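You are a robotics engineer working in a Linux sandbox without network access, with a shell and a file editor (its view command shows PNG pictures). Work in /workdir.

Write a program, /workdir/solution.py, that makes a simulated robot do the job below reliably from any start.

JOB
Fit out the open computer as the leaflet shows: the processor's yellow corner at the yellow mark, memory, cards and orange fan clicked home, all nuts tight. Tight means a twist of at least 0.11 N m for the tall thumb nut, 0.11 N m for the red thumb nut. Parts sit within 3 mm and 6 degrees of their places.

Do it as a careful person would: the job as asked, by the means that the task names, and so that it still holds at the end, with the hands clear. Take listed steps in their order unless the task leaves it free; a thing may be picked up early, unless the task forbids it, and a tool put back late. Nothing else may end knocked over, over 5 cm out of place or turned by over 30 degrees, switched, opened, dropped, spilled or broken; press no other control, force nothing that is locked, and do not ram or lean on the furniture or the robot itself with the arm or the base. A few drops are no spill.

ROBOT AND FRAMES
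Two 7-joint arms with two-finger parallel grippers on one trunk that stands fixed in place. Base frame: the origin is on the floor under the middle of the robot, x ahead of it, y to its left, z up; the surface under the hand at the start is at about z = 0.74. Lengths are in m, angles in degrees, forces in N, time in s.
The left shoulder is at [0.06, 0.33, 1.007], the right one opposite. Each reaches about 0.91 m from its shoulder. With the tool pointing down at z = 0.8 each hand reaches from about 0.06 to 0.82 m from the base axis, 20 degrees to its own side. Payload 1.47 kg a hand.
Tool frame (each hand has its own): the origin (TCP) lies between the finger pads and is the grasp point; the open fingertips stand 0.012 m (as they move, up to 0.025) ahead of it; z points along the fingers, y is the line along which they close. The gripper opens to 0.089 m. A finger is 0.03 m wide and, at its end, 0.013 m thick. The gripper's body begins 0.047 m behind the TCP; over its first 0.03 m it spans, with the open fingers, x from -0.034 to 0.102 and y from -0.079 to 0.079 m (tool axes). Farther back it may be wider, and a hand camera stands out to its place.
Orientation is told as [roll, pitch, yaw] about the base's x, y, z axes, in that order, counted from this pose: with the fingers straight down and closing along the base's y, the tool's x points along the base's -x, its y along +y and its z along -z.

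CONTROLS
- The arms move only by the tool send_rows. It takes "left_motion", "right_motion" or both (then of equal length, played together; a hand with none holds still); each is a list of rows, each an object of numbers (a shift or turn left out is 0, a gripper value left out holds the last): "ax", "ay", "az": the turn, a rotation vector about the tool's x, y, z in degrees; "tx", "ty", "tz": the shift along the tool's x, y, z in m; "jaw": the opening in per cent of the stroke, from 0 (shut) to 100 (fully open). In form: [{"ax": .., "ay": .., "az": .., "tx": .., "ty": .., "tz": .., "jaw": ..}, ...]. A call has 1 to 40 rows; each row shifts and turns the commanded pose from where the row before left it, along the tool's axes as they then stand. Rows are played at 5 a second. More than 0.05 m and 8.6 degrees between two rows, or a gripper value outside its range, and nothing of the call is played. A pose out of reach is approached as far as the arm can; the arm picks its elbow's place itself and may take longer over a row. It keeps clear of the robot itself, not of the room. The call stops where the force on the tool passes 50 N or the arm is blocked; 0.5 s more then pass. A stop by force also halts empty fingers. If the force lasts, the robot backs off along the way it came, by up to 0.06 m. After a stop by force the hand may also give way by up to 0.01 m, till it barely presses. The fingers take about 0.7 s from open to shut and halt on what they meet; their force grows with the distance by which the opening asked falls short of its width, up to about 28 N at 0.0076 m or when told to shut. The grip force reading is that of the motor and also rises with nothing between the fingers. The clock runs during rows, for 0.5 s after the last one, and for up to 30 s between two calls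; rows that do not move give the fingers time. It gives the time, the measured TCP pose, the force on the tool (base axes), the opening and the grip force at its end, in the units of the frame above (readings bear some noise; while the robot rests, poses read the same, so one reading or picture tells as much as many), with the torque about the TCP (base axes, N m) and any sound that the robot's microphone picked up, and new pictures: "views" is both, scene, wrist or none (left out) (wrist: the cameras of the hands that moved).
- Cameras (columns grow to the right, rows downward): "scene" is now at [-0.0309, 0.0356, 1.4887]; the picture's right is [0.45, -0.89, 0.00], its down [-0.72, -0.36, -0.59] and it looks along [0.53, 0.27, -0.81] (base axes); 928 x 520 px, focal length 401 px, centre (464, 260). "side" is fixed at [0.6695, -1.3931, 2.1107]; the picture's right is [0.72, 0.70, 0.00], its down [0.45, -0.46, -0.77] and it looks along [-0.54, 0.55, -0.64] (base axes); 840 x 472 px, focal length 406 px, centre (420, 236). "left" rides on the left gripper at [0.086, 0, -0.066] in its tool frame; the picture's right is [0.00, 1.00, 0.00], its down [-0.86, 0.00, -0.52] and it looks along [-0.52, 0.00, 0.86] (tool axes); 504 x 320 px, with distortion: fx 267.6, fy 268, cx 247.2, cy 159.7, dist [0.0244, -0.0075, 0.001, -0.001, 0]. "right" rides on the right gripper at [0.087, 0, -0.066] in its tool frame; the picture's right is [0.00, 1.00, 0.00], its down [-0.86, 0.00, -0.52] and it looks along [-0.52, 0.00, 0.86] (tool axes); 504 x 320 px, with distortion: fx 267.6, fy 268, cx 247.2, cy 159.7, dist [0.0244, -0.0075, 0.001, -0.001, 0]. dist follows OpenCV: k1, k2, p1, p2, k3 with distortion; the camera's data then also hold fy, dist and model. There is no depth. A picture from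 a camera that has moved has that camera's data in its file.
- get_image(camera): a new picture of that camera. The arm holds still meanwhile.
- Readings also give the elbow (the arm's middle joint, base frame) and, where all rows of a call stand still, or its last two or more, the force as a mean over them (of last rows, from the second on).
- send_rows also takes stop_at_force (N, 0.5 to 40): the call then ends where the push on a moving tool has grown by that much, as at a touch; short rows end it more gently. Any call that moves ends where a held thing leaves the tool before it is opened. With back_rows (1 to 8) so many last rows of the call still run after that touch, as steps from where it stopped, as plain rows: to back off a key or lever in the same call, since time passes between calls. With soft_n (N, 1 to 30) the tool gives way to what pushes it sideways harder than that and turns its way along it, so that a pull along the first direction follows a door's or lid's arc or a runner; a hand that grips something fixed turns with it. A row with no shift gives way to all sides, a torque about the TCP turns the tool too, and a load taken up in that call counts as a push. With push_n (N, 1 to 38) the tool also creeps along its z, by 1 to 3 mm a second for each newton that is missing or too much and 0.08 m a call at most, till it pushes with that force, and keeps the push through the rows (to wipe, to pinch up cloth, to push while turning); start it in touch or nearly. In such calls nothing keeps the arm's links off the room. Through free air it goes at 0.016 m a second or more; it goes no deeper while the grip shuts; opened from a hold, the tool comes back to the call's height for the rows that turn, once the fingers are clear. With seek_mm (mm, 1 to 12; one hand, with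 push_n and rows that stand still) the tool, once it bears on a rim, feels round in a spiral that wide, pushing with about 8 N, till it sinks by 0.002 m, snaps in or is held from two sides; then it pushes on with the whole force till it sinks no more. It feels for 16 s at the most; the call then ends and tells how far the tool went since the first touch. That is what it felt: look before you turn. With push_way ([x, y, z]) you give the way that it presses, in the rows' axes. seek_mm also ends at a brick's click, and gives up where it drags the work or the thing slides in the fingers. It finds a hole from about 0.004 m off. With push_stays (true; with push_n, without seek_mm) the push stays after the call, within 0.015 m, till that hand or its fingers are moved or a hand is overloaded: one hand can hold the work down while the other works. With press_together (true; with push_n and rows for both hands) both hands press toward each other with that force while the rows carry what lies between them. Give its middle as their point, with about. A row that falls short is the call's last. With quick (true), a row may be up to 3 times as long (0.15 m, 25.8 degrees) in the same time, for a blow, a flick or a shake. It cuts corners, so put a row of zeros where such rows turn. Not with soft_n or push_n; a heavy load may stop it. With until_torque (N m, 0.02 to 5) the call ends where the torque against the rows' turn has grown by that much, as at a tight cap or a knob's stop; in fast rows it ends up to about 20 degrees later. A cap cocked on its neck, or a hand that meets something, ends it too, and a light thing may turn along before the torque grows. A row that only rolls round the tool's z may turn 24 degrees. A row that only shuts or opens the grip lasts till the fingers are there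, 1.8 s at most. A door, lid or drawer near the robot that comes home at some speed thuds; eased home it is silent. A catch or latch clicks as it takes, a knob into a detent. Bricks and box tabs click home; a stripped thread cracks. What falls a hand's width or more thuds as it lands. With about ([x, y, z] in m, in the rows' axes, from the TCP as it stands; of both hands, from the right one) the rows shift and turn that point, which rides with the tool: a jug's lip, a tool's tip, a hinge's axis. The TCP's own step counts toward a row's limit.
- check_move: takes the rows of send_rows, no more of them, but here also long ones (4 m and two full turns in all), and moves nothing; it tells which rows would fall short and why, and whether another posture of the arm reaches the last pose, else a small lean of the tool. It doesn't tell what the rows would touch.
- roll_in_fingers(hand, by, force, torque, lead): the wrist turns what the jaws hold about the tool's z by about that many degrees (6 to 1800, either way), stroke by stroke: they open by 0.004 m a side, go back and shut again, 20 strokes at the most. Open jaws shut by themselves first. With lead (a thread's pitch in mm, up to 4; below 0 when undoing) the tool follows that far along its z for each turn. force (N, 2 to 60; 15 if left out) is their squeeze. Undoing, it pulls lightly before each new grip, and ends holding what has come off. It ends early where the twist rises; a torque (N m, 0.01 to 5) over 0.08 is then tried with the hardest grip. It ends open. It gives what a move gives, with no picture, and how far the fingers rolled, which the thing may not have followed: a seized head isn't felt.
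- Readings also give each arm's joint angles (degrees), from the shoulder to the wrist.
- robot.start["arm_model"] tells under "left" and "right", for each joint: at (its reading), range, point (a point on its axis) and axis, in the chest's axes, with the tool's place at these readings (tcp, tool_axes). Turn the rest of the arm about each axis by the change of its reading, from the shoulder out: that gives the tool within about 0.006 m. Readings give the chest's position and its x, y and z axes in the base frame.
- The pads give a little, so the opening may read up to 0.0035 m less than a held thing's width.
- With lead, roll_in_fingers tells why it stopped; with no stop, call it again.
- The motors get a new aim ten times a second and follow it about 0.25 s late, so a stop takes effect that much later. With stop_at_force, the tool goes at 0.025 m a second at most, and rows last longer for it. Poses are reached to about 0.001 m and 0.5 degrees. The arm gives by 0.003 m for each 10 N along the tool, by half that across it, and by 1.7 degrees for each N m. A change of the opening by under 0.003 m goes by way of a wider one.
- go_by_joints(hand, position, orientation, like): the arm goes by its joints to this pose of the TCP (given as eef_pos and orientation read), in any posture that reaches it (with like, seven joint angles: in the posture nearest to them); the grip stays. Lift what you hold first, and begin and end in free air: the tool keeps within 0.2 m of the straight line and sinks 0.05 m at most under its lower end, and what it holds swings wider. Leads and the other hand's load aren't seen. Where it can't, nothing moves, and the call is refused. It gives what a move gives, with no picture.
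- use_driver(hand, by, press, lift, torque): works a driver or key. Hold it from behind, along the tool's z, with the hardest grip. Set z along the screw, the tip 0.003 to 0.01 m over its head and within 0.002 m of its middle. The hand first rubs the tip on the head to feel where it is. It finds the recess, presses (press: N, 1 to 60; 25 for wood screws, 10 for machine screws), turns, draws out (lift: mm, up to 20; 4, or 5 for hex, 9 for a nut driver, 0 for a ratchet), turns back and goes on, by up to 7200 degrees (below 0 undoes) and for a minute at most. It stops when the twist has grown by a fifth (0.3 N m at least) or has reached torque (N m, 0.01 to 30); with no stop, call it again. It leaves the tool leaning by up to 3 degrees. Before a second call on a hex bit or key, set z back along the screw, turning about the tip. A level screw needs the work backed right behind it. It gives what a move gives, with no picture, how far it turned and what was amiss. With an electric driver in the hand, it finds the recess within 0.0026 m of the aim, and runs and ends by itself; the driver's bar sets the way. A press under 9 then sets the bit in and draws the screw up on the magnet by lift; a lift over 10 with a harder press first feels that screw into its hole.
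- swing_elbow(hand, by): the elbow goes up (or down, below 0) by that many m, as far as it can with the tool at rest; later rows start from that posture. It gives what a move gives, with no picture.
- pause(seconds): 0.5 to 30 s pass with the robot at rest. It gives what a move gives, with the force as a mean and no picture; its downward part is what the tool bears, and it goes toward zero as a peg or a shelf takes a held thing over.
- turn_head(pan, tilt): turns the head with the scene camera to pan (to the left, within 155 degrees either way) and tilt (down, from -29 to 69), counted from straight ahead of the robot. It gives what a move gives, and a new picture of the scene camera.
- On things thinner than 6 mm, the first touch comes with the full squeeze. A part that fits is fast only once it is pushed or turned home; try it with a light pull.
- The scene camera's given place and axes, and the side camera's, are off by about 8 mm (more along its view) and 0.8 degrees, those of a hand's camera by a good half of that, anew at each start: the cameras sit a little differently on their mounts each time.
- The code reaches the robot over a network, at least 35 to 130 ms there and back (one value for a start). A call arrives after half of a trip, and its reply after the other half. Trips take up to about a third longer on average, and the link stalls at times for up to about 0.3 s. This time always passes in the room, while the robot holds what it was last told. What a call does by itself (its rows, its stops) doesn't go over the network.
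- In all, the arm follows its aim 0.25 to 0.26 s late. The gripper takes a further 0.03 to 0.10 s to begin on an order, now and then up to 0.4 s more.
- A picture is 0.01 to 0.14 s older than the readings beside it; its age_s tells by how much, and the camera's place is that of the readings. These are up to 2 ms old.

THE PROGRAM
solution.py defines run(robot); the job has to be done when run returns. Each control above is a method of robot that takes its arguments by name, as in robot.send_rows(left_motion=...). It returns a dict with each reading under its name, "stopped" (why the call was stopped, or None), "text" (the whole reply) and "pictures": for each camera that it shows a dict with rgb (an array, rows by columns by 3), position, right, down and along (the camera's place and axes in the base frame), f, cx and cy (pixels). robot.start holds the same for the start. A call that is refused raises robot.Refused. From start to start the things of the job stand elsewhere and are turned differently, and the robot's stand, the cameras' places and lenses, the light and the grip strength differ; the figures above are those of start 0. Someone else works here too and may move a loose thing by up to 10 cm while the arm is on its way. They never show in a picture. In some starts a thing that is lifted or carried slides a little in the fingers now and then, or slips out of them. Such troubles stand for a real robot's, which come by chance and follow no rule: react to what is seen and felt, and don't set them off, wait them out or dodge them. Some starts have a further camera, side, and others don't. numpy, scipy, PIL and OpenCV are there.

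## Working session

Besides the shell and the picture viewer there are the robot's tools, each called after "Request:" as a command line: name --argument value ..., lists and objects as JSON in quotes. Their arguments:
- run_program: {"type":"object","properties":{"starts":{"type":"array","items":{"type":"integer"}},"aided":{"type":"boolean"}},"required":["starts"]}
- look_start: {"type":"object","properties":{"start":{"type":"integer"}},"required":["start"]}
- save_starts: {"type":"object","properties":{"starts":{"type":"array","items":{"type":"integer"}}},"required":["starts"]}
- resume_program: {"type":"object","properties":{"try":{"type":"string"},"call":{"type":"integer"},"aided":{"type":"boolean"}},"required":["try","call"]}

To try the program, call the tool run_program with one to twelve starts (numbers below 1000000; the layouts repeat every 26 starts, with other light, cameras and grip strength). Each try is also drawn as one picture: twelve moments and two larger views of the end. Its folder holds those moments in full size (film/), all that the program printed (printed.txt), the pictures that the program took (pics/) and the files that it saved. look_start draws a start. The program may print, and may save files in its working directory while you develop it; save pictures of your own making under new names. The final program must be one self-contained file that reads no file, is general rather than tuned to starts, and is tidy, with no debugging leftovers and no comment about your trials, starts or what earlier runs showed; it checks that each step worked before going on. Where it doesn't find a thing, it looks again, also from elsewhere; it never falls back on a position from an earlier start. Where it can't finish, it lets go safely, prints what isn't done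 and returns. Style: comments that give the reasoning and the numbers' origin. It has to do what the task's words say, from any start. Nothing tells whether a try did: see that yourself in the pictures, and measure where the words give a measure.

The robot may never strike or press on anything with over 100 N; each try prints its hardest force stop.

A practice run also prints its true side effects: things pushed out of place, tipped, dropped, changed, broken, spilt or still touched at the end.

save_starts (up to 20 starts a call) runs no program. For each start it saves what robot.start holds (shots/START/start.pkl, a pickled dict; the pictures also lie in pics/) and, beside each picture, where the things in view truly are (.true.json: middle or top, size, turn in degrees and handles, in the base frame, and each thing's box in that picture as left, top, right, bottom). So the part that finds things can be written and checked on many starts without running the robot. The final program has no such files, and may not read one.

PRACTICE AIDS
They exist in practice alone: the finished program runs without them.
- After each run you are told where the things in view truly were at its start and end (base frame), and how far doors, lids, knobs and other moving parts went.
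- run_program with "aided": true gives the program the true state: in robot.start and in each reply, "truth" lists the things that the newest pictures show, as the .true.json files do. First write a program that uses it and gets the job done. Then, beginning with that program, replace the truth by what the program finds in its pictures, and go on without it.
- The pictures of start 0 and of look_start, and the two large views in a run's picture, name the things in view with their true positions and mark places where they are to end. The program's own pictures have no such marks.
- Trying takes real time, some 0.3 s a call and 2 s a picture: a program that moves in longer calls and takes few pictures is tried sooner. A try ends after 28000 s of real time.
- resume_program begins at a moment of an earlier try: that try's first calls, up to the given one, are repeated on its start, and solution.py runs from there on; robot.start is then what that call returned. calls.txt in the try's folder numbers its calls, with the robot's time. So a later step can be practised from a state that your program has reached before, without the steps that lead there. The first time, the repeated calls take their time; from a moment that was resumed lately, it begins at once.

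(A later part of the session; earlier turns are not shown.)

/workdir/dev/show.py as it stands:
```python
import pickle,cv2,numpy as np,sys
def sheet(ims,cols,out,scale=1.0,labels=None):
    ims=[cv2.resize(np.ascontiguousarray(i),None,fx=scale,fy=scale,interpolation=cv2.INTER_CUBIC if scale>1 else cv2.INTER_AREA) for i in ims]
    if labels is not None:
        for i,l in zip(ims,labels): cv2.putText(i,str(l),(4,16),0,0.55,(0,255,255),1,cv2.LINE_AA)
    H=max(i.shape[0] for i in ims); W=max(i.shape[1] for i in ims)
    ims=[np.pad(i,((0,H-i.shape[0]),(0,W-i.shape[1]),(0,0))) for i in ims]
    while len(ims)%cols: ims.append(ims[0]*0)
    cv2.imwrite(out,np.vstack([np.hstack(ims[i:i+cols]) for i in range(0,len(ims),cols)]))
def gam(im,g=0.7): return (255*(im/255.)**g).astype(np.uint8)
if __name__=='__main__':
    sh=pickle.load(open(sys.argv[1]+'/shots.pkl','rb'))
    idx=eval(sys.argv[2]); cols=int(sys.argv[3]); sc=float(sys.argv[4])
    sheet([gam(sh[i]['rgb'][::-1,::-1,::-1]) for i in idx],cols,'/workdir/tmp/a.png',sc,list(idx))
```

```bash
cd /workdir && cat src/25_colours.py | cut -c1-200 | (head -20; echo ...; tail -30); cat src/30_views.py src/35_fit.py
```

```text
# -------------------------------------------------------------------- colours
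PALETTE = [
    (CLOTH, 0.90, (-0.18, 0.11, 4.84), (0.02, 0.02, 0.24)),
    (CLOTH, 0.10, (-0.18, 0.05, 4.00), (0.04, 0.05, 0.45)),
    (CLOTH + SIDE, 1.00, (-0.18, 0.11, 4.83), (0.02, 0.02, 0.23)),
    (GREEN, 0.41, (-0.70, -0.47, 4.11), (0.12, 0.08, 0.28)),
    (GREEN, 0.35, (-0.98, -0.70, 4.15), (0.08, 0.08, 0.21)),
    (GREEN, 0.24, (-0.38, -0.26, 4.41), (0.17, 0.11, 0.29)),
    (GREEN + SIDE, 0.74, (-0.49, -0.57, 3.59), (0.26, 0.23, 0.33)),
    (GREEN + SIDE, 0.26, (-0.08, -0.08, 4.57), (0.07, 0.06, 0.27)),
    (BLUE, 0.49, (-0.69, 0.59, 4.48), (0.13, 0.04, 0.25)),
    (BLUE, 0.28, (-0.45, 0.49, 4.58), (0.11, 0.08, 0.31)),
    (BLUE, 0.23, (-0.68, 0.84, 3.67), (0.18, 0.14, 0.30)),
    (BLUE + SIDE, 0.61, (0.04, 0.24, 3.24), (0.17, 0.22, 0.46)),
    (BLUE + SIDE, 0.39, (-0.53, 0.66, 3.74), (0.28, 0.17, 0.43)),
    (RED, 1.00, (1.21, -0.21, 4.29), (0.15, 0.06, 0.19)),
    (RED + SIDE, 1.00, (1.25, -0.23, 3.78), (0.26, 0.16, 0.36)),
    (YELLOW, 0.69, (0.13, -1.51, 4.88), (0.02, 0.26, 0.17)),
    (YELLOW, 0.31, (0.10, -0.82, 5.03), (0.04, 0.20, 0.18)),
    (YELLOW + SIDE, 0.52, (0.21, -0.93, 3.57), (0.12, 0.45, 0.37)),
...
than anywhere."""
    levels = np.arange(64, dtype=np.float32) * 4 + 1.5
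    f = features(np.stack(np.meshgrid(levels, levels, levels, indexing='ij'), -1).reshape(-1, 3))
    density = np.full((SHADES, len(f)), 1e-4, np.float32)
    for shade, share, mean, spread in PALETTE:
        density[shade] += share / np.prod(spread) * (1 + norm((f - mean) / spread) ** 2 / 8) ** -5.5
    density[:CLOTH] = density[CLOTH:PRINT].mean(0)
    density[PRINT:] = density[GREEN:PRINT].max(0) / 1.5  # the leaflet and the room have every colour
    return np.log(0.98 * density / density[ANY] + 0.02).T.astype(np.float16, order='C')


LIKE = likelihoods()


def colour_codes(rgb):
    c = np.clip(rgb, 0, 255).astype(np.int32) >> 2
    return c[..., 0] << 12 | c[..., 1] << 6 | c[..., 2]
# --------------------------------------------------------------------- seeing

class Thing:
    """A model and where it is: in the base frame or, while a hand holds it, in that tool's."""

    def __init__(self, model, T=None):
        self.model, self.T, self.hand = model, T, None

    def place(self, tools):
        return self.T if self.hand is None else tools[self.hand] @ self.T


def solids_of(things):
    """The solids of those things that lie in a known place."""
    return Solids.join([t.model.solids.at(t.T) for t in things if t.T is not None and t.hand is None])


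class View:
    """One picture of a hand camera, freed of distortion, with both tools as they then stood."""

    def __init__(self, picture, hand, tools, grippers, mount):
        self.hand, self.tools, self.grippers, self.mount = hand, tools, grippers, mount
        self.focal = np.array([picture['f'], picture['fy']])
        self.centre = np.array([picture['cx'], picture['cy']])
        K = np.diag([*self.focal, 1.0])
        K[:2, 2] = self.centre
        self.size = np.array(picture['rgb'].shape[1::-1])
        maps = cv2.initUndistortRectifyMap(K, np.array(picture['dist']), None, K, tuple(self.size), cv2.CV_32FC1)
        self.rgb = cv2.remap(np.ascontiguousarray(picture['rgb']), *maps, cv2.INTER_CUBIC,
                             borderMode=cv2.BORDER_REPLICATE)
        self.gain = np.ones(3)

    @property
    def camera(self):
        return self.tools[self.hand] @ self.mount

    def project(self, points):
        """Pixels of points given in the camera's frame."""
        return points[..., :2] / np.maximum(points[..., 2:], 1) * self.focal + self.centre

    def inside(self, pixels, border=0):
        return ((pixels >= border) & (pixels <= self.size - 1 - border)).all(-1)

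    def may_show(self, middle, radius):
        """Whether a ball in the camera's frame reaches into the picture."""
        slack = radius * self.focal[0] / np.maximum(middle[..., 2:], 1)
        return (middle[..., 2] > 20) & self.inside(self.project(middle), -slack)

    def scene(self, things):
        """The solids of the things and grippers in the camera's frame, and whose each one is."""
        many = [t.model.solids.at(t.place(self.tools)) for t in things] + [self.grippers]
        return Solids.join(many).at(inverse(self.camera)), np.repeat(range(len(many)), list(map(len, many)))

    def rays(self, pixels):
        return np.column_stack([(pixels - self.centre) / self.focal, np.ones(len(pixels))])

    def render(self, pixels, solids):
        """Depth, index and shade of the solid at each pixel."""
        rays, back = self.rays(pixels), inverse(solids.T)
        depth, hit = cast(rays, solids)
        p = (np.einsum('nij,nj->ni', back[hit, :3, :3], rays * depth[:, None]) + back[hit, :3, 3]) / solids.half[hit]
        normal = p * ((np.abs(p) > 0.999) | ((solids.kind[hit] == ROD) & (np.abs(p[:, 2]) < 0.999))[:, None] * (X + Y > 0))
        up = np.einsum('ni,ni->n', normal, (back[:, :3, :3] @ self.camera[2, :3])[hit])
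        return depth, hit, np.where(hit < 0, ANY, solids.paint[hit] + (up < 0.55))

    def grid(self, step):
        """Every step-th pixel: its place and its colour as the camera gave it."""
        pixels = np.stack(np.meshgrid(*(np.arange(0, n, step) for n in self.size)), -1)
        return pixels.reshape(-1, 2), self.rgb[::step, ::step].reshape(-1, 3).astype(float)


def balance(views):
    """Gains that give the table its standard colour: it is the commonest blue-grey ahead of the robot."""
    found = []
    for view in views:
        pixels, colours = view.grid(4)
        rays = view.rays(pixels) @ view.camera[:3, :3].T
        spots = view.camera[:3, 3] + rays * (TABLE - view.camera[2, 3]) / np.minimum(rays[:, 2:], -1e-3)
        f = features(colours)
        found.append(colours[(np.abs(spots[:, :2] - (600, 330)) < (200, 430)).all(1)
                             & (np.abs(f - (-0.18, 0.08, 4.7)) < (0.15, 0.14, 0.9)).all(1)])
    found = np.vstack(found)
    tint = features(found)[:, :2]
    return CLOTH_COLOUR / np.median(found[norm(tint - np.median(tint, 0)) < 0.04], 0)
def outline(view, thing, solids, owner):
    """The thing's edges that show in the view between two shades: points, normals and the shades."""
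    model, T = thing.model, inverse(view.camera) @ thing.place(view.tools)
    points, ways = [apply(T, model.edge_point)], [model.edge_way @ T[:3, :3].T]
    rods = model.solids[model.solids.kind == ROD].at(T)
    axis, middle, radius = rods.T[:, :3, 2], rods.T[:, :3, 3], rods.half[:, :1]
    side = np.cross(axis, middle)
    sine = np.minimum(radius / (norm(side)[:, None] + 1e-9), 1)
    for sign, share in itertools.product((-1, 1), (-0.8, -0.4, 0, 0.4, 0.8)):  # where sight grazes a rod
        out = sign * np.sqrt(1 - sine ** 2) * unit(side) + sine * np.cross(axis, unit(side))
        points.append(middle + radius * out + share * rods.half[:, 2:] * axis)
        ways.append(axis)
    points, ways = np.vstack(points), np.vstack(ways)
    pixels = view.project(points)
    along = view.project(points + 0.1 * ways) - pixels
    keep = np.flatnonzero((points[:, 2] > 20) & view.inside(pixels, 6)
                          & (norm(along) * points[:, 2] > 0.025 * view.focal[0]))
    keep = keep[cast(view.rays(pixels[keep]), solids)[0] > points[keep, 2] - 0.7]
    points, pixels, normals = points[keep], pixels[keep], unit(along[keep])[:, ::-1] * (1, -1)
    probes = pixels + np.array([-0.3, -1.8, 0.3, 1.8])[:, None, None] * normals
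    _, hit, shades = (a.reshape(4, -1) for a in view.render(probes.reshape(-1, 2), solids))
    keep = ((shades[0] == shades[1]) & (shades[2] == shades[3]) & (shades[0] != shades[2])
            & (np.append(owner, -1)[hit] != owner[-1]).all(0))
    return apply(inverse(T), points[keep]), normals[keep], shades[::2, keep]


def find_edges(view, pixels, normals, shades, reach):
    """How far along each normal, up to `reach` pixels, the picture has that edge, and how clearly."""
    steps = np.arange(-reach - 3, reach + 4)
    line = pixels[:, None] + steps[:, None] * normals[:, None]
    aside = normals[:, None, ::-1] * (1, -1)
    colour = sum(cv2.remap(view.rgb, (line + k * aside).astype(np.float32), None, cv2.INTER_LINEAR,
                           borderMode=cv2.BORDER_REPLICATE) * (view.gain / 3) for k in (-1, 0, 1))
    slope = norm(colour[:, 2:] - colour[:, :-2])[:, 1:-1]
    codes = colour_codes(colour)
    lean = np.clip(LIKE[codes, shades[0][:, None]].astype(float) - LIKE[codes, shades[1][:, None]], -3, 3)
    change = (lean[:, :-6] + lean[:, 1:-5] - lean[:, 5:-1] - lean[:, 6:]) / 2
    before, peak, after = slope[:, :-2], slope[:, 1:-1], slope[:, 2:]
    clear = ((peak >= before) & (peak > after)) * peak ** 2 / (peak ** 2 + 15 ** 2) / (1 + np.exp(1.5 - change))
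    pick = np.arange(len(pixels)), (clear / (1 + (steps[3:-3] / reach) ** 2)).argmax(1)
    fraction = (after - before)[pick] / (2 * (2 * peak - before - after)[pick] + 1e-6)
    return steps[3:-3][pick[1]] + np.clip(fraction, -0.5, 0.5), clear[pick]


LOOSE = np.array([10, 10, 10, 10, 10, 10.0])
LEVEL = np.array([10, 10, 0.01, 0.002, 0.002, 10])
READING = 0.55  # scatter of a position reading, measured


def fit(things, views, others, spreads=None, reaches=(6, 4, 3, 2), shaky=False, calibrate=False):
    """Move the things until their edges lie on those in the views (Gauss-Newton).

    `spreads` tell how far each thing may be from where it now is (mm and degrees).  With
    `shaky` each view may shift by the noise of its reading, and with `calibrate` the
    camera's mount is fitted too.  Returns each thing's share of edges that were met.
    """
    count, first = len(things), [t.T for t in things]
    known = things + [t for t in others if t not in things and t.T is not None]
    spread = np.concatenate([*(spreads or [LOOSE] * count), [5, 5, 5, 1, 1, 1] if calibrate else [1e-4] * 6,
                             [READING if shaky else 1e-4] * 3 * len(views)])
    moved = np.zeros(len(spread))
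    for reach in reaches:
        seen = []
        for v, view in enumerate(views):
            solids, owner = view.scene(known)
            seen += [(k, v, *outline(view, t, solids, owner)) for k, t in enumerate(things)]
        for _ in range(2):
            met, H, g = np.zeros((2, count)), np.diag(spread ** -2.0), -moved / spread ** 2
            for k, v, points, normals, shades in seen:
                if not len(points):
                    continue
                view, thing = views[v], things[k]
                T = thing.place(view.tools)
                p = apply(inverse(view.camera) @ T, points)
                miss, clear = find_edges(view, view.project(p), normals, shades, reach)
                weight = clear / (1 + (3 * miss / reach) ** 2) ** 2
                met[:, k] += np.sum((np.abs(miss) < 1) & (clear > 0.2)), len(points)
                pull = normals * view.focal / p[:, 2:]  # pixels along the normal for each mm
                pull = np.column_stack([pull, -np.sum(pull * p[:, :2], 1) / p[:, 2]])
                world = pull @ view.camera[:3, :3].T
                own = world @ (T @ inverse(thing.T))[:3, :3]
                tool = -pull @ view.mount[:3, :3].T
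                J = np.hstack([own, np.radians(np.cross(points @ thing.T[:3, :3].T, own)),
                               tool, np.radians(np.cross(p @ view.mount[:3, :3].T, tool)),
                               -world * (thing.hand != view.hand)])
                at = np.r_[6 * k:6 * k + 6, 6 * count:6 * count + 6, 6 * count + 6 + 3 * v + np.arange(3)]
                H[np.ix_(at, at)] += J.T @ (J * weight[:, None])
                g[at] += J.T @ (weight * miss)
            moved += (step := np.linalg.solve(H, g))
            for k, thing in enumerate(things):
                thing.T = nudged(first[k], moved[6 * k:6 * k + 6])
            if calibrate:
                views[0].mount[:] = nudged(views[0].mount, step[6 * count:6 * count + 6])
            for view, shift in zip(views, step[6 * count + 6:].reshape(-1, 3)):
                view.tools[view.hand][:3, 3] += shift
    return met[0] / (met[1] + 5)
```

```bash
cd /workdir && cat src/40_search.py dev/off.py dev/build.sh
```

```text
class Canvas:
    """A view at half size, painted over with the known things, to tell what is not yet explained."""

    def __init__(self, view, things):
        self.view = view
        self.pixels, colours = view.grid(2)
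        self.shape = tuple((view.size[::-1] + 1) // 2)
        self.codes = colour_codes(colours * view.gain)
        solids, owner = view.scene([t for t in things if t.T is not None])
        self.depth, hit, shade = view.render(self.pixels, solids)
        self.depth[np.append(owner, -1)[hit] == owner[-1]] = 0  # nothing counts where a gripper is
        self.now = np.maximum(LIKE[self.codes, np.where(hit < 0, PRINT, shade)], 0).astype(np.float32)

    def paint(self, thing, keep=False):
        """Over the pixels that the thing covers: what they gain, their likelihood and their number."""
        solids = thing.model.solids.at(inverse(self.view.camera) @ thing.place(self.view.tools))
        corners = self.view.project(solids.corners().reshape(-1, 3))
        low, high = np.clip([corners.min(0) / 2, corners.max(0) / 2 + 1], 0, self.shape[::-1]).astype(int)
        at = np.add.outer(np.arange(low[1], high[1]) * self.shape[1], np.arange(low[0], high[0])).ravel()
        depth, hit, shade = self.view.render(self.pixels[at], solids)
        shows = (hit >= 0) & (depth < self.depth[at] + 0.5)
        at, like = at[shows], LIKE[self.codes[at[shows]], shade[shows]].astype(np.float32)
        gain = np.sum(np.maximum(like - self.now[at], -3))
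        if keep:
            self.depth[at], self.now[at] = depth[shows], np.maximum(like, 0)
        return gain, like.sum(), len(at)

    def gains(self, shades, blur):
        """For each of the shades, a blurred picture of what it would gain at each pixel."""
        gains = np.maximum(LIKE[self.codes[:, None], shades].T - self.now, -0.8 / blur) * (self.depth > 0)
        return np.array([cv2.GaussianBlur(g.reshape(self.shape), (0, 0), blur).ravel() for g in gains])

    def index(self, points):
        """The pixel of each point (camera's frame), and whether the point shows there."""
        pixels = self.view.project(points)
        at = ((pixels[..., 1] + 1).astype(int) >> 1) * self.shape[1] + ((pixels[..., 0] + 1).astype(int) >> 1)
        shows = self.view.inside(pixels, 1) & (points[..., 2] > 20)
        at *= shows
        return at, shows & (points[..., 2] < self.depth[at] + 6)


def votes(canvases, shades, points):
    """For each point, the mean gain of the best of the shades over the views that show it."""
    total, count = np.zeros((2, len(points)))
    for canvas in canvases:
        at, shows = canvas.index(apply(inverse(canvas.view.camera), points))
        total += canvas.gains(shades, 1).max(0)[at] * shows
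        count += shows
    return total / (count + 0.7)


def floor_grid(x, y, step=8):
    return np.stack(np.meshgrid(np.arange(*x, step), np.arange(*y, step), [TABLE], indexing='ij'), -1)[:, :, 0]


def find_table(views):
    """The table as the rectangle that holds the most of its colour."""
    grid = floor_grid((150, 1100), (-350, 1000))
    blank = Thing(Model('blank', [box(ANY, (150, 1100), (-350, 1000), (0, TABLE))], 1), np.eye(4))
    vote = votes([Canvas(v, [blank]) for v in views], [CLOTH], grid.reshape(-1, 3)).reshape(grid.shape[:2])
    worth = np.where(vote > 0.7, 1, -0.1)
    spans = [slice(None)] * 2
    for axis in (1, 0, 1, 0):
        spans[axis] = slice(None)
        total = np.append(0, np.cumsum(worth[tuple(spans)].sum(1 - axis)))
        end = np.argmax(total - np.minimum.accumulate(total))
        spans[axis] = slice(total[:end + 1].argmin(), end)
    top = grid[tuple(spans)]
    x, y = np.array([top[0, 0, :2] - 4, top[-1, -1, :2] + 4]).T
    return Thing(Model('table', [box(CLOTH, x, y, (TABLE - 25, TABLE))], 1), np.eye(4))


def lowest(model, T):
    """Height of the model's lowest point."""
    solids = model.solids
    up = (T[..., None, 2:3, :3] @ solids.T[:, :3, :3])[..., 0, :] * solids.half
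    down = np.where(solids.kind == ROD, norm(up[..., :2]) + np.abs(up[..., 2]), np.abs(up).sum(-1))
    return (T[..., 2, :3] @ solids.T[:, :3, 3].T - down).min(-1) + T[..., 2, 3]


SIDES_UP = pose(turn=[0 * X, 180 * X, 90 * X, -90 * X, 90 * Y, -90 * Y])


def guesses(model, canvases, x, y, count):
    """Random poses, most of them at rest, about the places that have the model's paints."""
    grid = floor_grid(x, y)
    heights = np.array([4, 18, 36, 56])
    points = grid.reshape(-1, 3) + heights[:, None, None] * Z
    vote = votes(canvases, model.shades, points.reshape(-1, 3)).reshape(-1, *grid.shape[:2]).max(0)
    vote = cv2.GaussianBlur(np.clip(vote, 0, 0.8), (0, 0), 0.3 + model.radius / 40)
    chance = (vote.ravel() + 1e-6) ** 4
    turn = np.tile(np.eye(4), (count, 1, 1))
    lift = np.zeros(count)
    if model.loose:
        turn[:count // 2] = SIDES_UP[RANDOM.integers(6, size=count // 2)]
        turn[:count // 5, :3, :3] = Rotation.random(count // 5, RANDOM).as_matrix()
        lift = RANDOM.choice([0, 0, 0, 6, 12, 12, 20, 30], count)
    T = spin(Z, RANDOM.uniform(-model.yaw, model.yaw, count)) @ turn
    spots = grid.reshape(-1, 3)[RANDOM.choice(len(chance), count, p=chance / chance.sum())]
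    return shifted(T, spots + RANDOM.uniform(-4, 4, (count, 3)) * (1, 1, 0) + np.outer(lift - lowest(model, T), Z))


def rough_worth(model, poses, canvases, maps, share):
    """What each pose would gain, by a share of the model's skin points, and how well it is seen."""
    count = int(len(model.skin) * share)
    skin, normal = model.skin[:count].astype(np.float32), model.normal[:count].astype(np.float32)
    shade = np.searchsorted(model.shades, model.paint[:count]) + (poses[:, 2, :3] @ normal.T < 0.55)
    total, weight = np.zeros((2, len(poses)))
    for canvas, gains in zip(canvases, maps):
        T = (inverse(canvas.view.camera) @ poses).astype(np.float32)
        some = np.flatnonzero(canvas.view.may_show(T[:, :3, 3], model.radius))
        T = T[some]
        at, shows = canvas.index(apply(T, skin))
        eye = inverse(T)[:, :3, 3]
        facing = np.maximum(eye @ normal.T - np.sum(skin * normal, 1), 0) / norm(eye)[:, None]
        total[some] += np.sum(gains[shade[some], at] * shows * facing, 1) * 300 / norm(eye)
        weight[some] += 300 / norm(eye) * shows.mean(1)
    sunk = np.maximum(TABLE - 3 - lowest(model, poses), 0)
    return total * np.exp(-sunk / 10), np.sqrt(weight + 1)


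def gap_of(thing, others):
    """How far the thing floats above all others or, below 0, is sunk in one; the rack has slots for that."""
    gaps = [(clearance(thing.model.solids, thing.T, t.model.solids.at(t.T))[0], t.model is RACK)
            for t in others if t is not thing and t.T is not None and t.hand is None]
    return min(max(gap, 0) if slotted else gap for gap, slotted in gaps)


def worth(thing, canvases, others):
    """The exact gain of the thing, tempered by how well it is seen and by how it is borne."""
    gain, _, pixels = np.array([c.paint(thing) for c in canvases]).T
    far = np.array([norm(c.view.camera[:3, 3] - thing.T[:3, 3]) for c in canvases])
    seen = np.sum(300 / far * np.minimum(3 * pixels * far ** 2 / (np.max(pixels * far ** 2) + 1), 1))
    return max(np.sum(gain * far), 1) / np.sqrt(seen + 1) * np.interp(gap_of(thing, others), (-15, -5, 3, 8), (0.3, 1, 1, 0.7))


def likeness(thing, canvases):
    """How well the pixels that the thing would cover have its colours, and are better for it."""
    gain, like, pixels = np.sum([c.paint(thing) for c in canvases], 0)
    return gain / (pixels + 20)


def facing(thing, views, most=6):
    """The views that show the most of the thing from the nearest."""
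    shown = []
    for view in views:
        points = apply(inverse(view.camera) @ thing.place(view.tools), thing.model.skin[:40])
        points = points[(points[:, 2] > 20) & view.inside(view.project(points))]
        free = cast(points / points[:, 2:], view.grippers.at(inverse(view.camera)))[0] > points[:, 2]
        shown.append(np.sum(free / norm(points)))
    return [views[i] for i in np.argsort(shown)[::-1][:most] if shown[i] > 0]


def search(model, canvases, others, x, y, seeds=()):
    """The best place for one more thing of this model within the ranges x and y.

    Random guesses and the seeds climb uphill, ever fewer and in ever finer steps; the last
    few are fitted by their edges.  Returns the thing, its likeness and its share of edges met.
    """
    T = np.vstack([guesses(model, canvases, x, y, 3000), np.reshape(seeds, (-1, 4, 4))])
    step = np.array([1, 1, 0.6, 1, 1, 1] if model.loose else [1, 1, 0, 0, 0, 1])
    step = step * np.repeat([2 + model.radius / 15, 3 + 200 / model.radius], 3)
    for keep, rounds, blur, share, size in ((120, 4, 1.7, 0.3, 1), (24, 7, 1.1, 0.6, 0.6), (10, 10, 0.6, 1, 0.3)):
        maps = [c.gains(model.shades, blur) for c in canvases]
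        T = distinct(model, T[np.argsort(-np.divide(*rough_worth(model, T, canvases, maps, share)))], keep)
        if keep < 100:
            T = np.vstack([T, (T[:2, None] @ model.lookalikes[1:4]).reshape(-1, 4, 4)])
        for _ in range(rounds):
            steps = RANDOM.normal(size=(len(T), 8, 6)) * step * size * (RANDOM.random((len(T), 8, 6)) < 0.5)
            steps[:, 0] = 0
            tries = nudged(T[:, None], steps)
            value = rough_worth(model, tries.reshape(-1, 4, 4), canvases, maps, share)[0]
            T = tries[np.arange(len(T)), value.reshape(len(T), -1).argmax(1)]
    views = [c.view for c in canvases]

    def best(poses, count):
        return sorted((Thing(model, T) for T in poses), key=lambda t: -worth(t, canvases, others))[:count]

    def fitted(few):
        met = [refit(thing, views, others) for thing in few]
        return max(zip(few, met), key=lambda pair: worth(pair[0], canvases, others) * (pair[1] + 0.1))

    thing, met = fitted(best(T, 3))
    if met > 0.15:
        thing, met = fitted(best(thing.T @ model.lookalikes, 2) + [Thing(model, at_rest(thing, upright=True))])
    return thing, likeness(thing, canvases), met


def distinct(model, poses, count):
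    """The first of the poses, leaving out those that all but repeat an earlier one."""
    poses = poses[:5 * count]
    marks = apply(poses, model.skin[:4]).reshape(-1, 12)
    poses = poses[~np.tril(norm(marks[:, None] - marks) < 6, -1).any(1)]
    crowd = np.tril(norm(poses[:, None, :3, 3] - poses[:, :3, 3]) < model.radius, -1).sum(1)
    return poses[np.argsort(crowd > count // 4, kind='stable')[:count]]


def at_rest(thing, upright=False):
    """The pose nearest to the thing's own in which it rests level on the table."""
    axis = np.abs(thing.T[2, :3]).argmax()
    up = thing.T[:3, 2] if upright else thing.T[:3, axis] * np.sign(thing.T[2, axis])
    T = nudged(thing.T, np.append(0 * Z, unit(np.cross(up, Z)) * angle(up, Z)))
    return shifted(T, (TABLE - lowest(thing.model, T)) * Z)


def refit(thing, views, others, reaches=(6, 4, 3, 2)):
    """Fit one thing by its edges; one that nearly rests level on the table is taken to do so."""
    views = facing(thing, views)
    if thing.model.loose:
        met = fit([thing], views, others, reaches=reaches)[0]
        if norm(apply(thing.T, thing.model.corners) - apply(at_rest(thing), thing.model.corners)).max() > 2.5:
            return met
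        reaches = (2,)
    thing.T = at_rest(thing)
    return fit([thing], views, others, [LEVEL], reaches)[0]
"""offline helpers: load recorded shots as Views"""
import sys,pickle,time; sys.path.insert(0,'/workdir/dev')
import os; os.system('/workdir/dev/build.sh')
from sol import *
import sol
from show import sheet,gam
np.set_printoptions(precision=2,suppress=True,linewidth=160)
def tool_of(p,o):
    T=pose(np.array(p)*1e3); T[:3,:3]=Rotation.from_euler('xyz',o,degrees=True).as_matrix()@np.diag([-1.,1,-1]); return T
def cam_of(p):
    M=np.array([p['right'],p['down'],p['along']]).T; U,S,V=np.linalg.svd(M); T=pose(np.array(p['position'])*1e3); T[:3,:3]=U@V; return T
def load(run):
    sh=pickle.load(open(f'/workdir/runs/{run}/shots.pkl','rb')); views=[]; mounts={}
    for p in sh:
        l=p.get('last'); h=p['hand']
        if l: tools={k:tool_of(l[k+'_eef_pos'],l[k+'_orientation']) for k in('left','right')}; w={k:l[k+'_width']*1e3 for k in tools}
        else: tools={h:tool_of(p['tcp'],p['ori'])}; w={h:p['width']*1e3}
        if h not in mounts: mounts[h]=inverse(tools[h])@cam_of(p)
        g=[]
        for k in tools:
            g+=[fingers(w[k]).at(tools[k]),PALM.at(tools[k])]+([CAMERA.at(tools[k])] if k!=h else [])
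        g=Solids.join(g); g.half=g.half+1
        v=View(p,h,tools,g,mounts[h]); v.tag=p['tag']; v.truth=p['truth'] or []; v.raw=p; views.append(v)
    return views,mounts
MODELS={m.name:m for m in vars(sol).values() if isinstance(m,Model)}
def truth_list(views):
    out=[]
    for v in views:
        for t in v.truth:
            if not any(o['name']==t['name'] and np.linalg.norm(np.subtract(o['centre'],t['centre']))<0.006 for o in out): out.append(t)
    return out
def from_truth(t):
    n=t['name']; c=np.array(t['centre'])*1e3
    if n=='open computer case': return Thing(CASE,pose((c[0],c[1],740),Z*t['yaw']))
    if n not in MODELS: return None
    return Thing(MODELS[n],pose(c,Z*(t['yaw']+(90 if n=='clamp bar' else 0))))
def overlay(view,things,show=None,scale=2,crop=None,edges=True):
    im=cv2.resize(gam(view.rgb[...,::-1]),None,fx=scale,fy=scale,interpolation=cv2.INTER_CUBIC)
    things=[t for t in things if t.T is not None]
    solids,owner=view.scene(things)
    if edges:
        W,H=view.size*scale
        x0,y0,x1,y1=(0,0,W,H) if crop is None else np.array(crop)*scale
        g=np.stack(np.meshgrid(np.arange(x0,x1),np.arange(y0,y1)),-1); px=((g+0.5)/scale-0.5).reshape(-1,2)
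        idx=np.concatenate([cast(view.rays(px[i:i+20000]),solids)[1] for i in range(0,len(px),20000)]).reshape(g.shape[:2])
        e=np.zeros(idx.shape,bool); e[:-1]|=idx[1:]!=idx[:-1]; e[:,:-1]|=idx[:,1:]!=idx[:,:-1]
        e&=(g.sum(-1)//2)%2==0
        im=im[y0:y1,x0:x1].copy(); im[e]=(255,0,255)
    elif crop is not None:
        x0,y0,x1,y1=np.array(crop)*scale; im=im[y0:y1,x0:x1]
    return np.ascontiguousarray(im[::-1,::-1])
def crop_of(view,thing,pad=12):
    px=view.project(apply(inverse(view.camera)@thing.place(view.tools),thing.model.corners))
    lo=np.clip(px.min(0)-pad,0,view.size-2).astype(int); hi=np.clip(px.max(0)+pad,lo+2,view.size).astype(int)
    return (*lo,*hi)
def prep(st,run='016'):
    views,mounts=load(f'{run}_start{st}')
    for h in mounts:
        vs=[v for v in views if v.hand==h]; g=balance(vs[:3])
        for v in vs: v.gain=g.copy()
    return views,mounts
STS=(0,1,2,4,5,7,10,12,15,17,18,21)
def refine(model,data,rounds=3,reach=3,sig=1.5,refit=None,minw=3):
    """data: list of (thing, views, others); moves the faces of the model's solids"""
    S=model.solids; n=len(S); tot=np.zeros((n,6)); T0=S.T.copy(); h0=S.half.copy()
    for it in range(rounds):
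        H=np.zeros((n,6,6)); g=np.zeros((n,6))
        for thing,views,others in data:
            for v in views:
                known=[thing]+[t for t in others if t is not thing and t.T is not None]
                solids,owner=v.scene(known); pts,nr,pa=outline(v,thing,solids,owner)
                if not len(pts): continue
                T=inverse(v.camera)@thing.place(v.tools); p=apply(T,pts)
                miss,clear=find_edges(v,v.project(p),nr,pa,reach); w=clear/(1+(2*miss/reach)**2)**2
                pull=nr*v.focal/p[:,2:]; pull=np.column_stack([pull,-np.sum(pull*p[:,:2],1)/p[:,2]])@T[:3,:3]
                loc=apply(inverse(S.T),pts)/S.half[:,None]
                for k in range(n):
                    l=loc[k]; pl=pull@S.T[k,:3,:3]; J=np.zeros((len(l),6)); ins=np.abs(l).max(1)<1+1e-5
                    if S.kind[k]==ROD:
                        on=ins&(np.abs(norm(l[:,:2])-1)<1e-5); J[:,0]=pl[:,0]; J[:,1]=pl[:,1]; J[:,2]=(pl[:,:2]*l[:,:2]).sum(1)
                        J[:,4]=pl[:,2]*(l[:,2]<-1+1e-5); J[:,5]=pl[:,2]*(l[:,2]>1-1e-5)
                    else:
                        on=ins&((np.abs(l)>1-1e-5).sum(1)>=(2 if S.kind[k]==BOX else 1))
                        J[:,0::2]=pl*(1-l)/2; J[:,1::2]=pl*(1+l)/2
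                    H[k]+=J[on].T@(J[on]*w[on,None]); g[k]+=J[on].T@(w*miss)[on]
        lam=np.maximum(minw,np.einsum('nii->n',H)*0.004)[:,None]
        tot+=np.linalg.solve(H+np.eye(6)*lam[:,None],(g-tot*lam)[...,None])[...,0]
        for k in range(n):
            d=tot[k]
            if S.kind[k]==ROD: c=np.array([d[0],d[1],(d[4]+d[5])/2]); h=np.array([d[2],d[2],(d[5]-d[4])/2])
            else: c=(d[0::2]+d[1::2])/2; h=(d[1::2]-d[0::2])/2
            S.T[k]=T0[k]@pose(c); S.half[k]=np.maximum(h0[k]+h,0.05)
        model.__init__(model.name,[S],len(model.skin)); S=model.solids
        if refit: refit()
    names='ANY CLOTH GREEN BLUE RED YELLOW ORANGE WOOD BLACK DARK METAL WHITE TEAL GOLD'.split()
    old=Solids(T0,h0,S.kind,S.paint).corners(); new=S.corners()
    for k in range(n):
        if np.trace(H[k])<20: continue
        print(f'{model.name[:8]:8} {k:2} {names[S.paint[k]//2]:6}','BRW'[S.kind[k]],' '.join(f'({new[k,:,a].min():.1f},{new[k,:,a].max():.1f})' for a in range(3)),' d',' '.join(f'{x:+.1f}' for a in range(3) for x in (new[k,:,a].min()-old[k,:,a].min(),new[k,:,a].max()-old[k,:,a].max())),int(np.trace(H[k])))
def calibrated(st):
    views,mounts=prep(st); L=truth_list(views); T=[from_truth(t) for t in L]
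    for t,l in zip(T,L): t.truth=l
    case=[t for t in T if t.model is CASE][0]
    cv=[v for v in views if v.hand=='left' and v.tag in('high','case')]
    fit([case],cv,T,[LEVEL],reaches=(16,12,8,5),calibrate=True)
    fit([case],cv,T,[LEVEL],reaches=(4,3,2),shaky=True,calibrate=True)
    return views,mounts,T,case,cv
ORDER=[RACK,PEG_BOARD,LEAFLET,GRAPHICS,TOP_FAN,BAR,SUPPLY,CASE_FAN,CASE_FAN,DISK,DISK,DISK,MEMORY,MEMORY,SINK,NETWORK,TALL_NUT,TALL_NUT,RED_NUT,RED_NUT,PROCESSOR]
def versus(t,L):
    n='open computer case' if t.model is CASE else t.model.name
    c=[l for l in L if l['name']==n]
    tilt=angle(t.T[:3,2],Z); yaw=np.degrees(np.arctan2(t.T[1,0],t.T[0,0]))
    if not c: return f'at {t.T[:3,3]} yaw {yaw:.1f} tilt {tilt:.0f}'
    l=min(c,key=lambda l:norm(np.array(l['centre'])*1e3-t.T[:3,3]))
    return f"d {t.T[:3,3]-np.array(l['centre'])*1e3} yaw {yaw:.0f}/{l['yaw']:.0f} tilt {tilt:.0f}/{l['tilt']}"
def survey(st,order=ORDER,verbose=True):
    views,mounts=prep(st); L=truth_list(views); lv=[v for v in views if v.hand=='left']
    t0=time.process_time()
    table=find_table(lv); c=table.model.corners; x,y=np.array([c.min(0),c.max(0)]).T[:2]
    if verbose: print('start',st,'table',x,y)
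    W=[table]
    hv=[v for v in lv if v.tag in('high','case')]
    case,g,m=search(CASE,[Canvas(v,W) for v in hv[:3]],W,x,y); W.append(case)
    fit([case],hv,W,[LEVEL],reaches=(16,12,8,5),calibrate=True)
    fit([case],hv,W,[LEVEL],reaches=(4,3,2),shaky=True,calibrate=True)
    if verbose: print('case',round(g,2),round(m,2),versus(case,L),round(time.process_time()-t0,1))
    C=[Canvas(v,W) for v in lv if v.tag!='case']; res=[]
    for model in order:
        t0=time.process_time()
        seeds=[(r.T@spin(Z,[0,180]))[:,None]@RACK_SLOTS[model] for r in W if r.model is RACK and model in RACK_SLOTS]
        t,g,m=search(model,C,W,x,y,seeds); W.append(t); res.append((t,g,m,clearance(model.solids,t.T,solids_of(W[:-1]))[0]))
        for c in C: c.paint(t,True)
        if verbose: print(f'{model.name:15} {g:.2f} {m:.2f}',versus(t,L),round(time.process_time()-t0,1))
    return views,W,L,res
def seeded(st):
    """world from the truth where upright, else by search"""
    views,mounts,T,case,cv=calibrated(st); lv=[v for v in views if v.hand=='left']
    table=find_table(lv); c=table.model.corners; x,y=np.array([c.min(0),c.max(0)]).T[:2]
    case.T=at_rest(case); fit([case],cv,T,[LEVEL],reaches=(4,3,2),shaky=True,calibrate=True)
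    W=[table,case]+[t for t in T if t is not case and t.truth['tilt']==0 and t.model not in(PROCESSOR,)]
    C=[Canvas(v,W) for v in lv if v.tag!='case']; todo=list(ORDER)
    for t in W[2:]: todo.remove(t.model)
    for model in todo:
        t,g,m=search(model,C,W,x,y); W.append(t)
        for c in C: c.paint(t,True)
    for t in W[2:]:
        if hasattr(t,'truth'): fit([t],facing(t,lv),W,[PIN],(4,3,2))
    joint(W,lv)
    return views,W
def is_level(t): return norm(apply(t.T,t.model.corners)-apply(at_rest(t),t.model.corners)).max()<0.3
def joint(W,lv,reaches=(3,2)):
    fit(W[1:],lv,W,[PIN if is_level(t) or hasattr(t,'truth') else LOOSE for t in W[1:]],reaches=reaches,shaky=True,calibrate=True)
def save_world(st,views,W):
    pickle.dump(dict(mounts={v.hand:v.mount for v in views},tools=[v.tools for v in views],table=W[0].model.corners,W=[(t.model.name,t.T,getattr(t,'truth',None)) for t in W[1:]]),open(f'/workdir/tmp/w{st}.pkl','wb'))
def load_world(st):
    views,mounts=prep(st); d=pickle.load(open(f'/workdir/tmp/w{st}.pkl','rb'))
    for h in mounts: mounts[h][:]=d['mounts'][h]
    for v,t in zip(views,d['tools']): v.tools=t
    c=d['table']; W=[Thing(Model('table',[box(CLOTH,*np.array([c.min(0),c.max(0)]).T)],1),np.eye(4))]+[Thing(MODELS[n],T) for n,T,l in d['W']]
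    for t,(n,T,l) in zip(W[1:],d['W']):
        if l: t.truth=l
    return views,W
PIN=LEVEL
#!/bin/bash
cd /workdir; python - <<'P'
import glob,os
t='dev/sol.%d'%os.getpid()
open(t,'w').write('\n\n'.join(open(f).read().strip('\n')+'\n' for f in sorted(glob.glob('src/*.py'))))
os.replace(t,'dev/sol.py')
P
```

```bash
cd /workdir && cat dev/base0.py dev/kin0.py dev/sub.py dev/show.py dev/lay.py; cat tmp/s.py
```

```text
import numpy as np, time, os, sys, pickle
from scipy.spatial.transform import Rotation as Rot
R0=np.diag([-1.,1,-1])
def ori2R(o): return Rot.from_euler('xyz',o,degrees=True).as_matrix()@R0
def R2ori(R): return Rot.from_matrix(R@R0).as_euler('xyz',degrees=True)
class B:
    def __init__(s,robot):
        s.r=robot; s.last=robot.start
    def pose(s,h): return np.array(s.last[h+'_eef_pos']),ori2R(s.last[h+'_orientation'])
    def rows(s,h,p,R,step=0.04,ang=8,jaw=None):
        p0,Ra=s.pose(h)
        rv=Rot.from_matrix(Ra.T@R).as_rotvec()
        n=int(max(1,np.ceil(np.linalg.norm(p-p0)/step),np.ceil(np.degrees(np.linalg.norm(rv))/ang)))
        out=[];Rc=Ra
        for i in range(n):
            t=Rc.T@((p-p0)/n); a=np.degrees(rv/n)
            row=dict(tx=t[0],ty=t[1],tz=t[2],ax=a[0],ay=a[1],az=a[2])
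            if jaw is not None: row['jaw']=jaw
            out.append({k:float(v) for k,v in row.items()})
            Rc=Rc@Rot.from_rotvec(rv/n).as_matrix()
        return out
    def move(s,h,p,o,step=0.04,jaw=None,**kw):
        R=ori2R(o) if np.ndim(o)==1 else o
        t=time.time()
        rows=s.rows(h,np.array(p,float),R,step,jaw=jaw)
        for i in range(0,len(rows),40):
            s.last=s.r.send_rows(**{h+'_motion':rows[i:i+40]},**kw)
        print('move',h,np.round(p,4),np.round(R2ori(R),1),'->',s.last[h+'_eef_pos'],s.last[h+'_orientation'],s.last['stopped'],s.last[h+'_joint angles'],len(rows),'rows t',s.last['time_s'],'real',round(time.time()-t,2))
        return s.last
    def pic(s,c):
        t=time.time()
        r=s.r.get_image(camera=c); print('pic',round(time.time()-t,2))
        return r
import numpy as np, pickle
from scipy.spatial.transform import Rotation as Rot
R0=np.diag([-1.,1,-1])
def ori2R(o): return Rot.from_euler('xyz',o,degrees=True).as_matrix()@R0
def rod(a,t):
    K=np.array([[0,-a[2],a[1]],[a[2],0,-a[0]],[-a[1],a[0],0]])
    return np.eye(3)+np.sin(t)*K+(1-np.cos(t))*K@K
class Arm:
    def __init__(s,m,chest=np.array([0,0,1.0066])):
        s.at=np.radians(m['at']); s.rng=np.radians(m['range']); s.pt=np.array(m['point'])+chest; s.ax=np.array(m['axis']); s.ax/=np.linalg.norm(s.ax,axis=1)[:,None]
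        s.tcp=np.array(m['tcp'])+chest; s.R=np.array(m['tool_axes']).T
    def fk(s,q):
        R=np.eye(3);t=np.zeros(3);P=[];A=[]
        for i in range(7):
            P.append(R@s.pt[i]+t);A.append(R@s.ax[i])
            Ri=rod(s.ax[i],q[i]-s.at[i])
            t=t+R@(s.pt[i]-Ri@s.pt[i]);R=R@Ri
        return R@s.tcp+t,R@s.R,np.array(P),np.array(A)
    def ik(s,p,R,q,it=60):
        q=q.copy()
        for i in range(it):
            t,Rc,P,A=s.fk(q)
            e=np.r_[p-t,0.3*Rot.from_matrix(R@Rc.T).as_rotvec()]
            if np.linalg.norm(e)<2e-4: return q,True
            J=np.vstack([np.cross(A,t-P).T,0.3*A.T])
            dq=J.T@np.linalg.solve(J@J.T+1e-4*np.eye(6),e)
            dq*=min(1,0.3/np.abs(dq).max())
            q=np.clip(q+dq,s.rng[:,0],s.rng[:,1])
        return q,False
if __name__=='__main__':
    m=pickle.load(open('dev/arm0.pkl','rb'))
    for h in m:
        a=Arm(m[h])
        t,R,P,A=a.fk(np.zeros(7)); print(h,np.round(t,4),np.round(R,3),np.round(P,4),np.round(A,3),sep='\n')
    a=Arm(m['left'])
    for q,p in (([-145.9, -22.8, 122.8, 113.5, 41.0, 40.3, 133.4],[0.6184, 0.5022, 0.9201]),([-59.2, -1.6, 53.2, 136.0, 25.1, 10.9, 151.0],[0.5987, 0.4, 0.9479])):
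        print(a.fk(np.radians(q))[0]-p)
    a=Arm(m['right'])
    for z in (0.75,0.8,0.85,0.9):
      for tilt in (0,10,20,30,45):
        q=a.at.copy(); q[0]=0
        for r in np.arange(0.5,1.0,0.005):
            q2,ok=a.ik(np.array([0.06+r,-0.33,z]),ori2R([0,-tilt,0]),q)
            if not ok: break
            q=q2
        print(z,tilt,round(r,3),np.round(np.degrees(q)))
def sub(f,*pairs):
    f='/workdir/'+f; s=open(f).read()
    for a,b in zip(pairs[::2],pairs[1::2]):
        assert a in s,(f,a); s=s.replace(a,b)
    open(f,'w').write(s)
import pickle,cv2,numpy as np,sys
def sheet(ims,cols,out,scale=1.0,labels=None):
    ims=[cv2.resize(np.ascontiguousarray(i),None,fx=scale,fy=scale,interpolation=cv2.INTER_CUBIC if scale>1 else cv2.INTER_AREA) for i in ims]
    if labels is not None:
        for i,l in zip(ims,labels): cv2.putText(i,str(l),(4,16),0,0.55,(0,255,255),1,cv2.LINE_AA)
    H=max(i.shape[0] for i in ims); W=max(i.shape[1] for i in ims)
    ims=[np.pad(i,((0,H-i.shape[0]),(0,W-i.shape[1]),(0,0))) for i in ims]
    while len(ims)%cols: ims.append(ims[0]*0)
    cv2.imwrite(out,np.vstack([np.hstack(ims[i:i+cols]) for i in range(0,len(ims),cols)]))
def gam(im,g=0.7): return (255*(im/255.)**g).astype(np.uint8)
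if __name__=='__main__':
    sh=pickle.load(open(sys.argv[1]+'/shots.pkl','rb'))
    idx=eval(sys.argv[2]); cols=int(sys.argv[3]); sc=float(sys.argv[4])
    sheet([gam(sh[i]['rgb'][::-1,::-1,::-1]) for i in idx],cols,'/workdir/tmp/a.png',sc,list(idx))
import json,glob,sys,numpy as np
def layout(n):
    out=[]
    for d in glob.glob('/workdir/shots/*'):
        if int(d.split('/')[-1])%26!=n%26: continue
        for f in sorted(glob.glob(d+'/pics/*.true.json')):
            for t in json.load(open(f))['things']:
                if not any(o['name']==t['name'] and np.linalg.norm(np.subtract(o['centre'],t['centre']))<0.006 for o in out): out.append(t)
    return sorted(out,key=lambda t:t['name'])
if __name__=='__main__':
    for n in sys.argv[1:]:
        print(n)
        for t in layout(int(n)): print(' ',t['name'],t['centre'],t['size'],t['yaw'],t['tilt'],t['foot_top_z'],round(np.hypot(t['centre'][0]-0.06,t['centre'][1]-0.33),3))
import sys; sys.path.insert(0,'/workdir/dev')
from off import *
for a in sys.argv[2:]: exec(a,vars(sol))
def wrong(t,L,ref):
    c=[r for r in ref if r.model is t.model]
    return min(norm(apply(t.T,t.model.skin)[:,None]-apply(r.T,t.model.skin)).min(1).mean() for r in c)
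tot=0
for st in STS[int(sys.argv[1])::2]:
    t0=time.process_time(); views,ref=load_world(st); L=truth_list(views); W=ref[:2]; c=W[0].model.corners; x,y=np.array([c.min(0)-30,c.max(0)+30]).T[:2]
    C=[Canvas(v,W) for v in views if v.hand=='left' and v.tag!='case']; todo=list(ORDER); out=[]
    for rnd,thr in enumerate((0.55,0.42,0.3)):
        for model in list(todo):
            seeds=[(r.T@spin(Z,[0,180]))[:,None]@RACK_SLOTS[model] for r in W if r.model is RACK and model in RACK_SLOTS]
            t,g,m=search(model,C,W,x,y,seeds); gap=gap_of(t,W); e=wrong(t,L,ref)
            ok=not model.loose or g>0.3 and m>thr and -10<gap<(8 if rnd<2 else 25)
            if ok:
                W.append(t); todo.remove(model)
                for c in C: c.paint(t,True)
            if ok and e>7 or not ok and rnd==2 or ok and t.model in(RED_NUT,TALL_NUT,PROCESSOR,TOP_FAN,SINK) and t.T[2,2]<0.7: out.append(f"[{rnd}{'+' if ok else '-'} {model.name[:8]} {g:.1f} {m:.2f} g{gap:.0f} e{e:.0f} t{angle(t.T[:3,2],Z):.0f}]")
    print(st,round(time.process_time()-t0),' '.join(out),flush=True)
```

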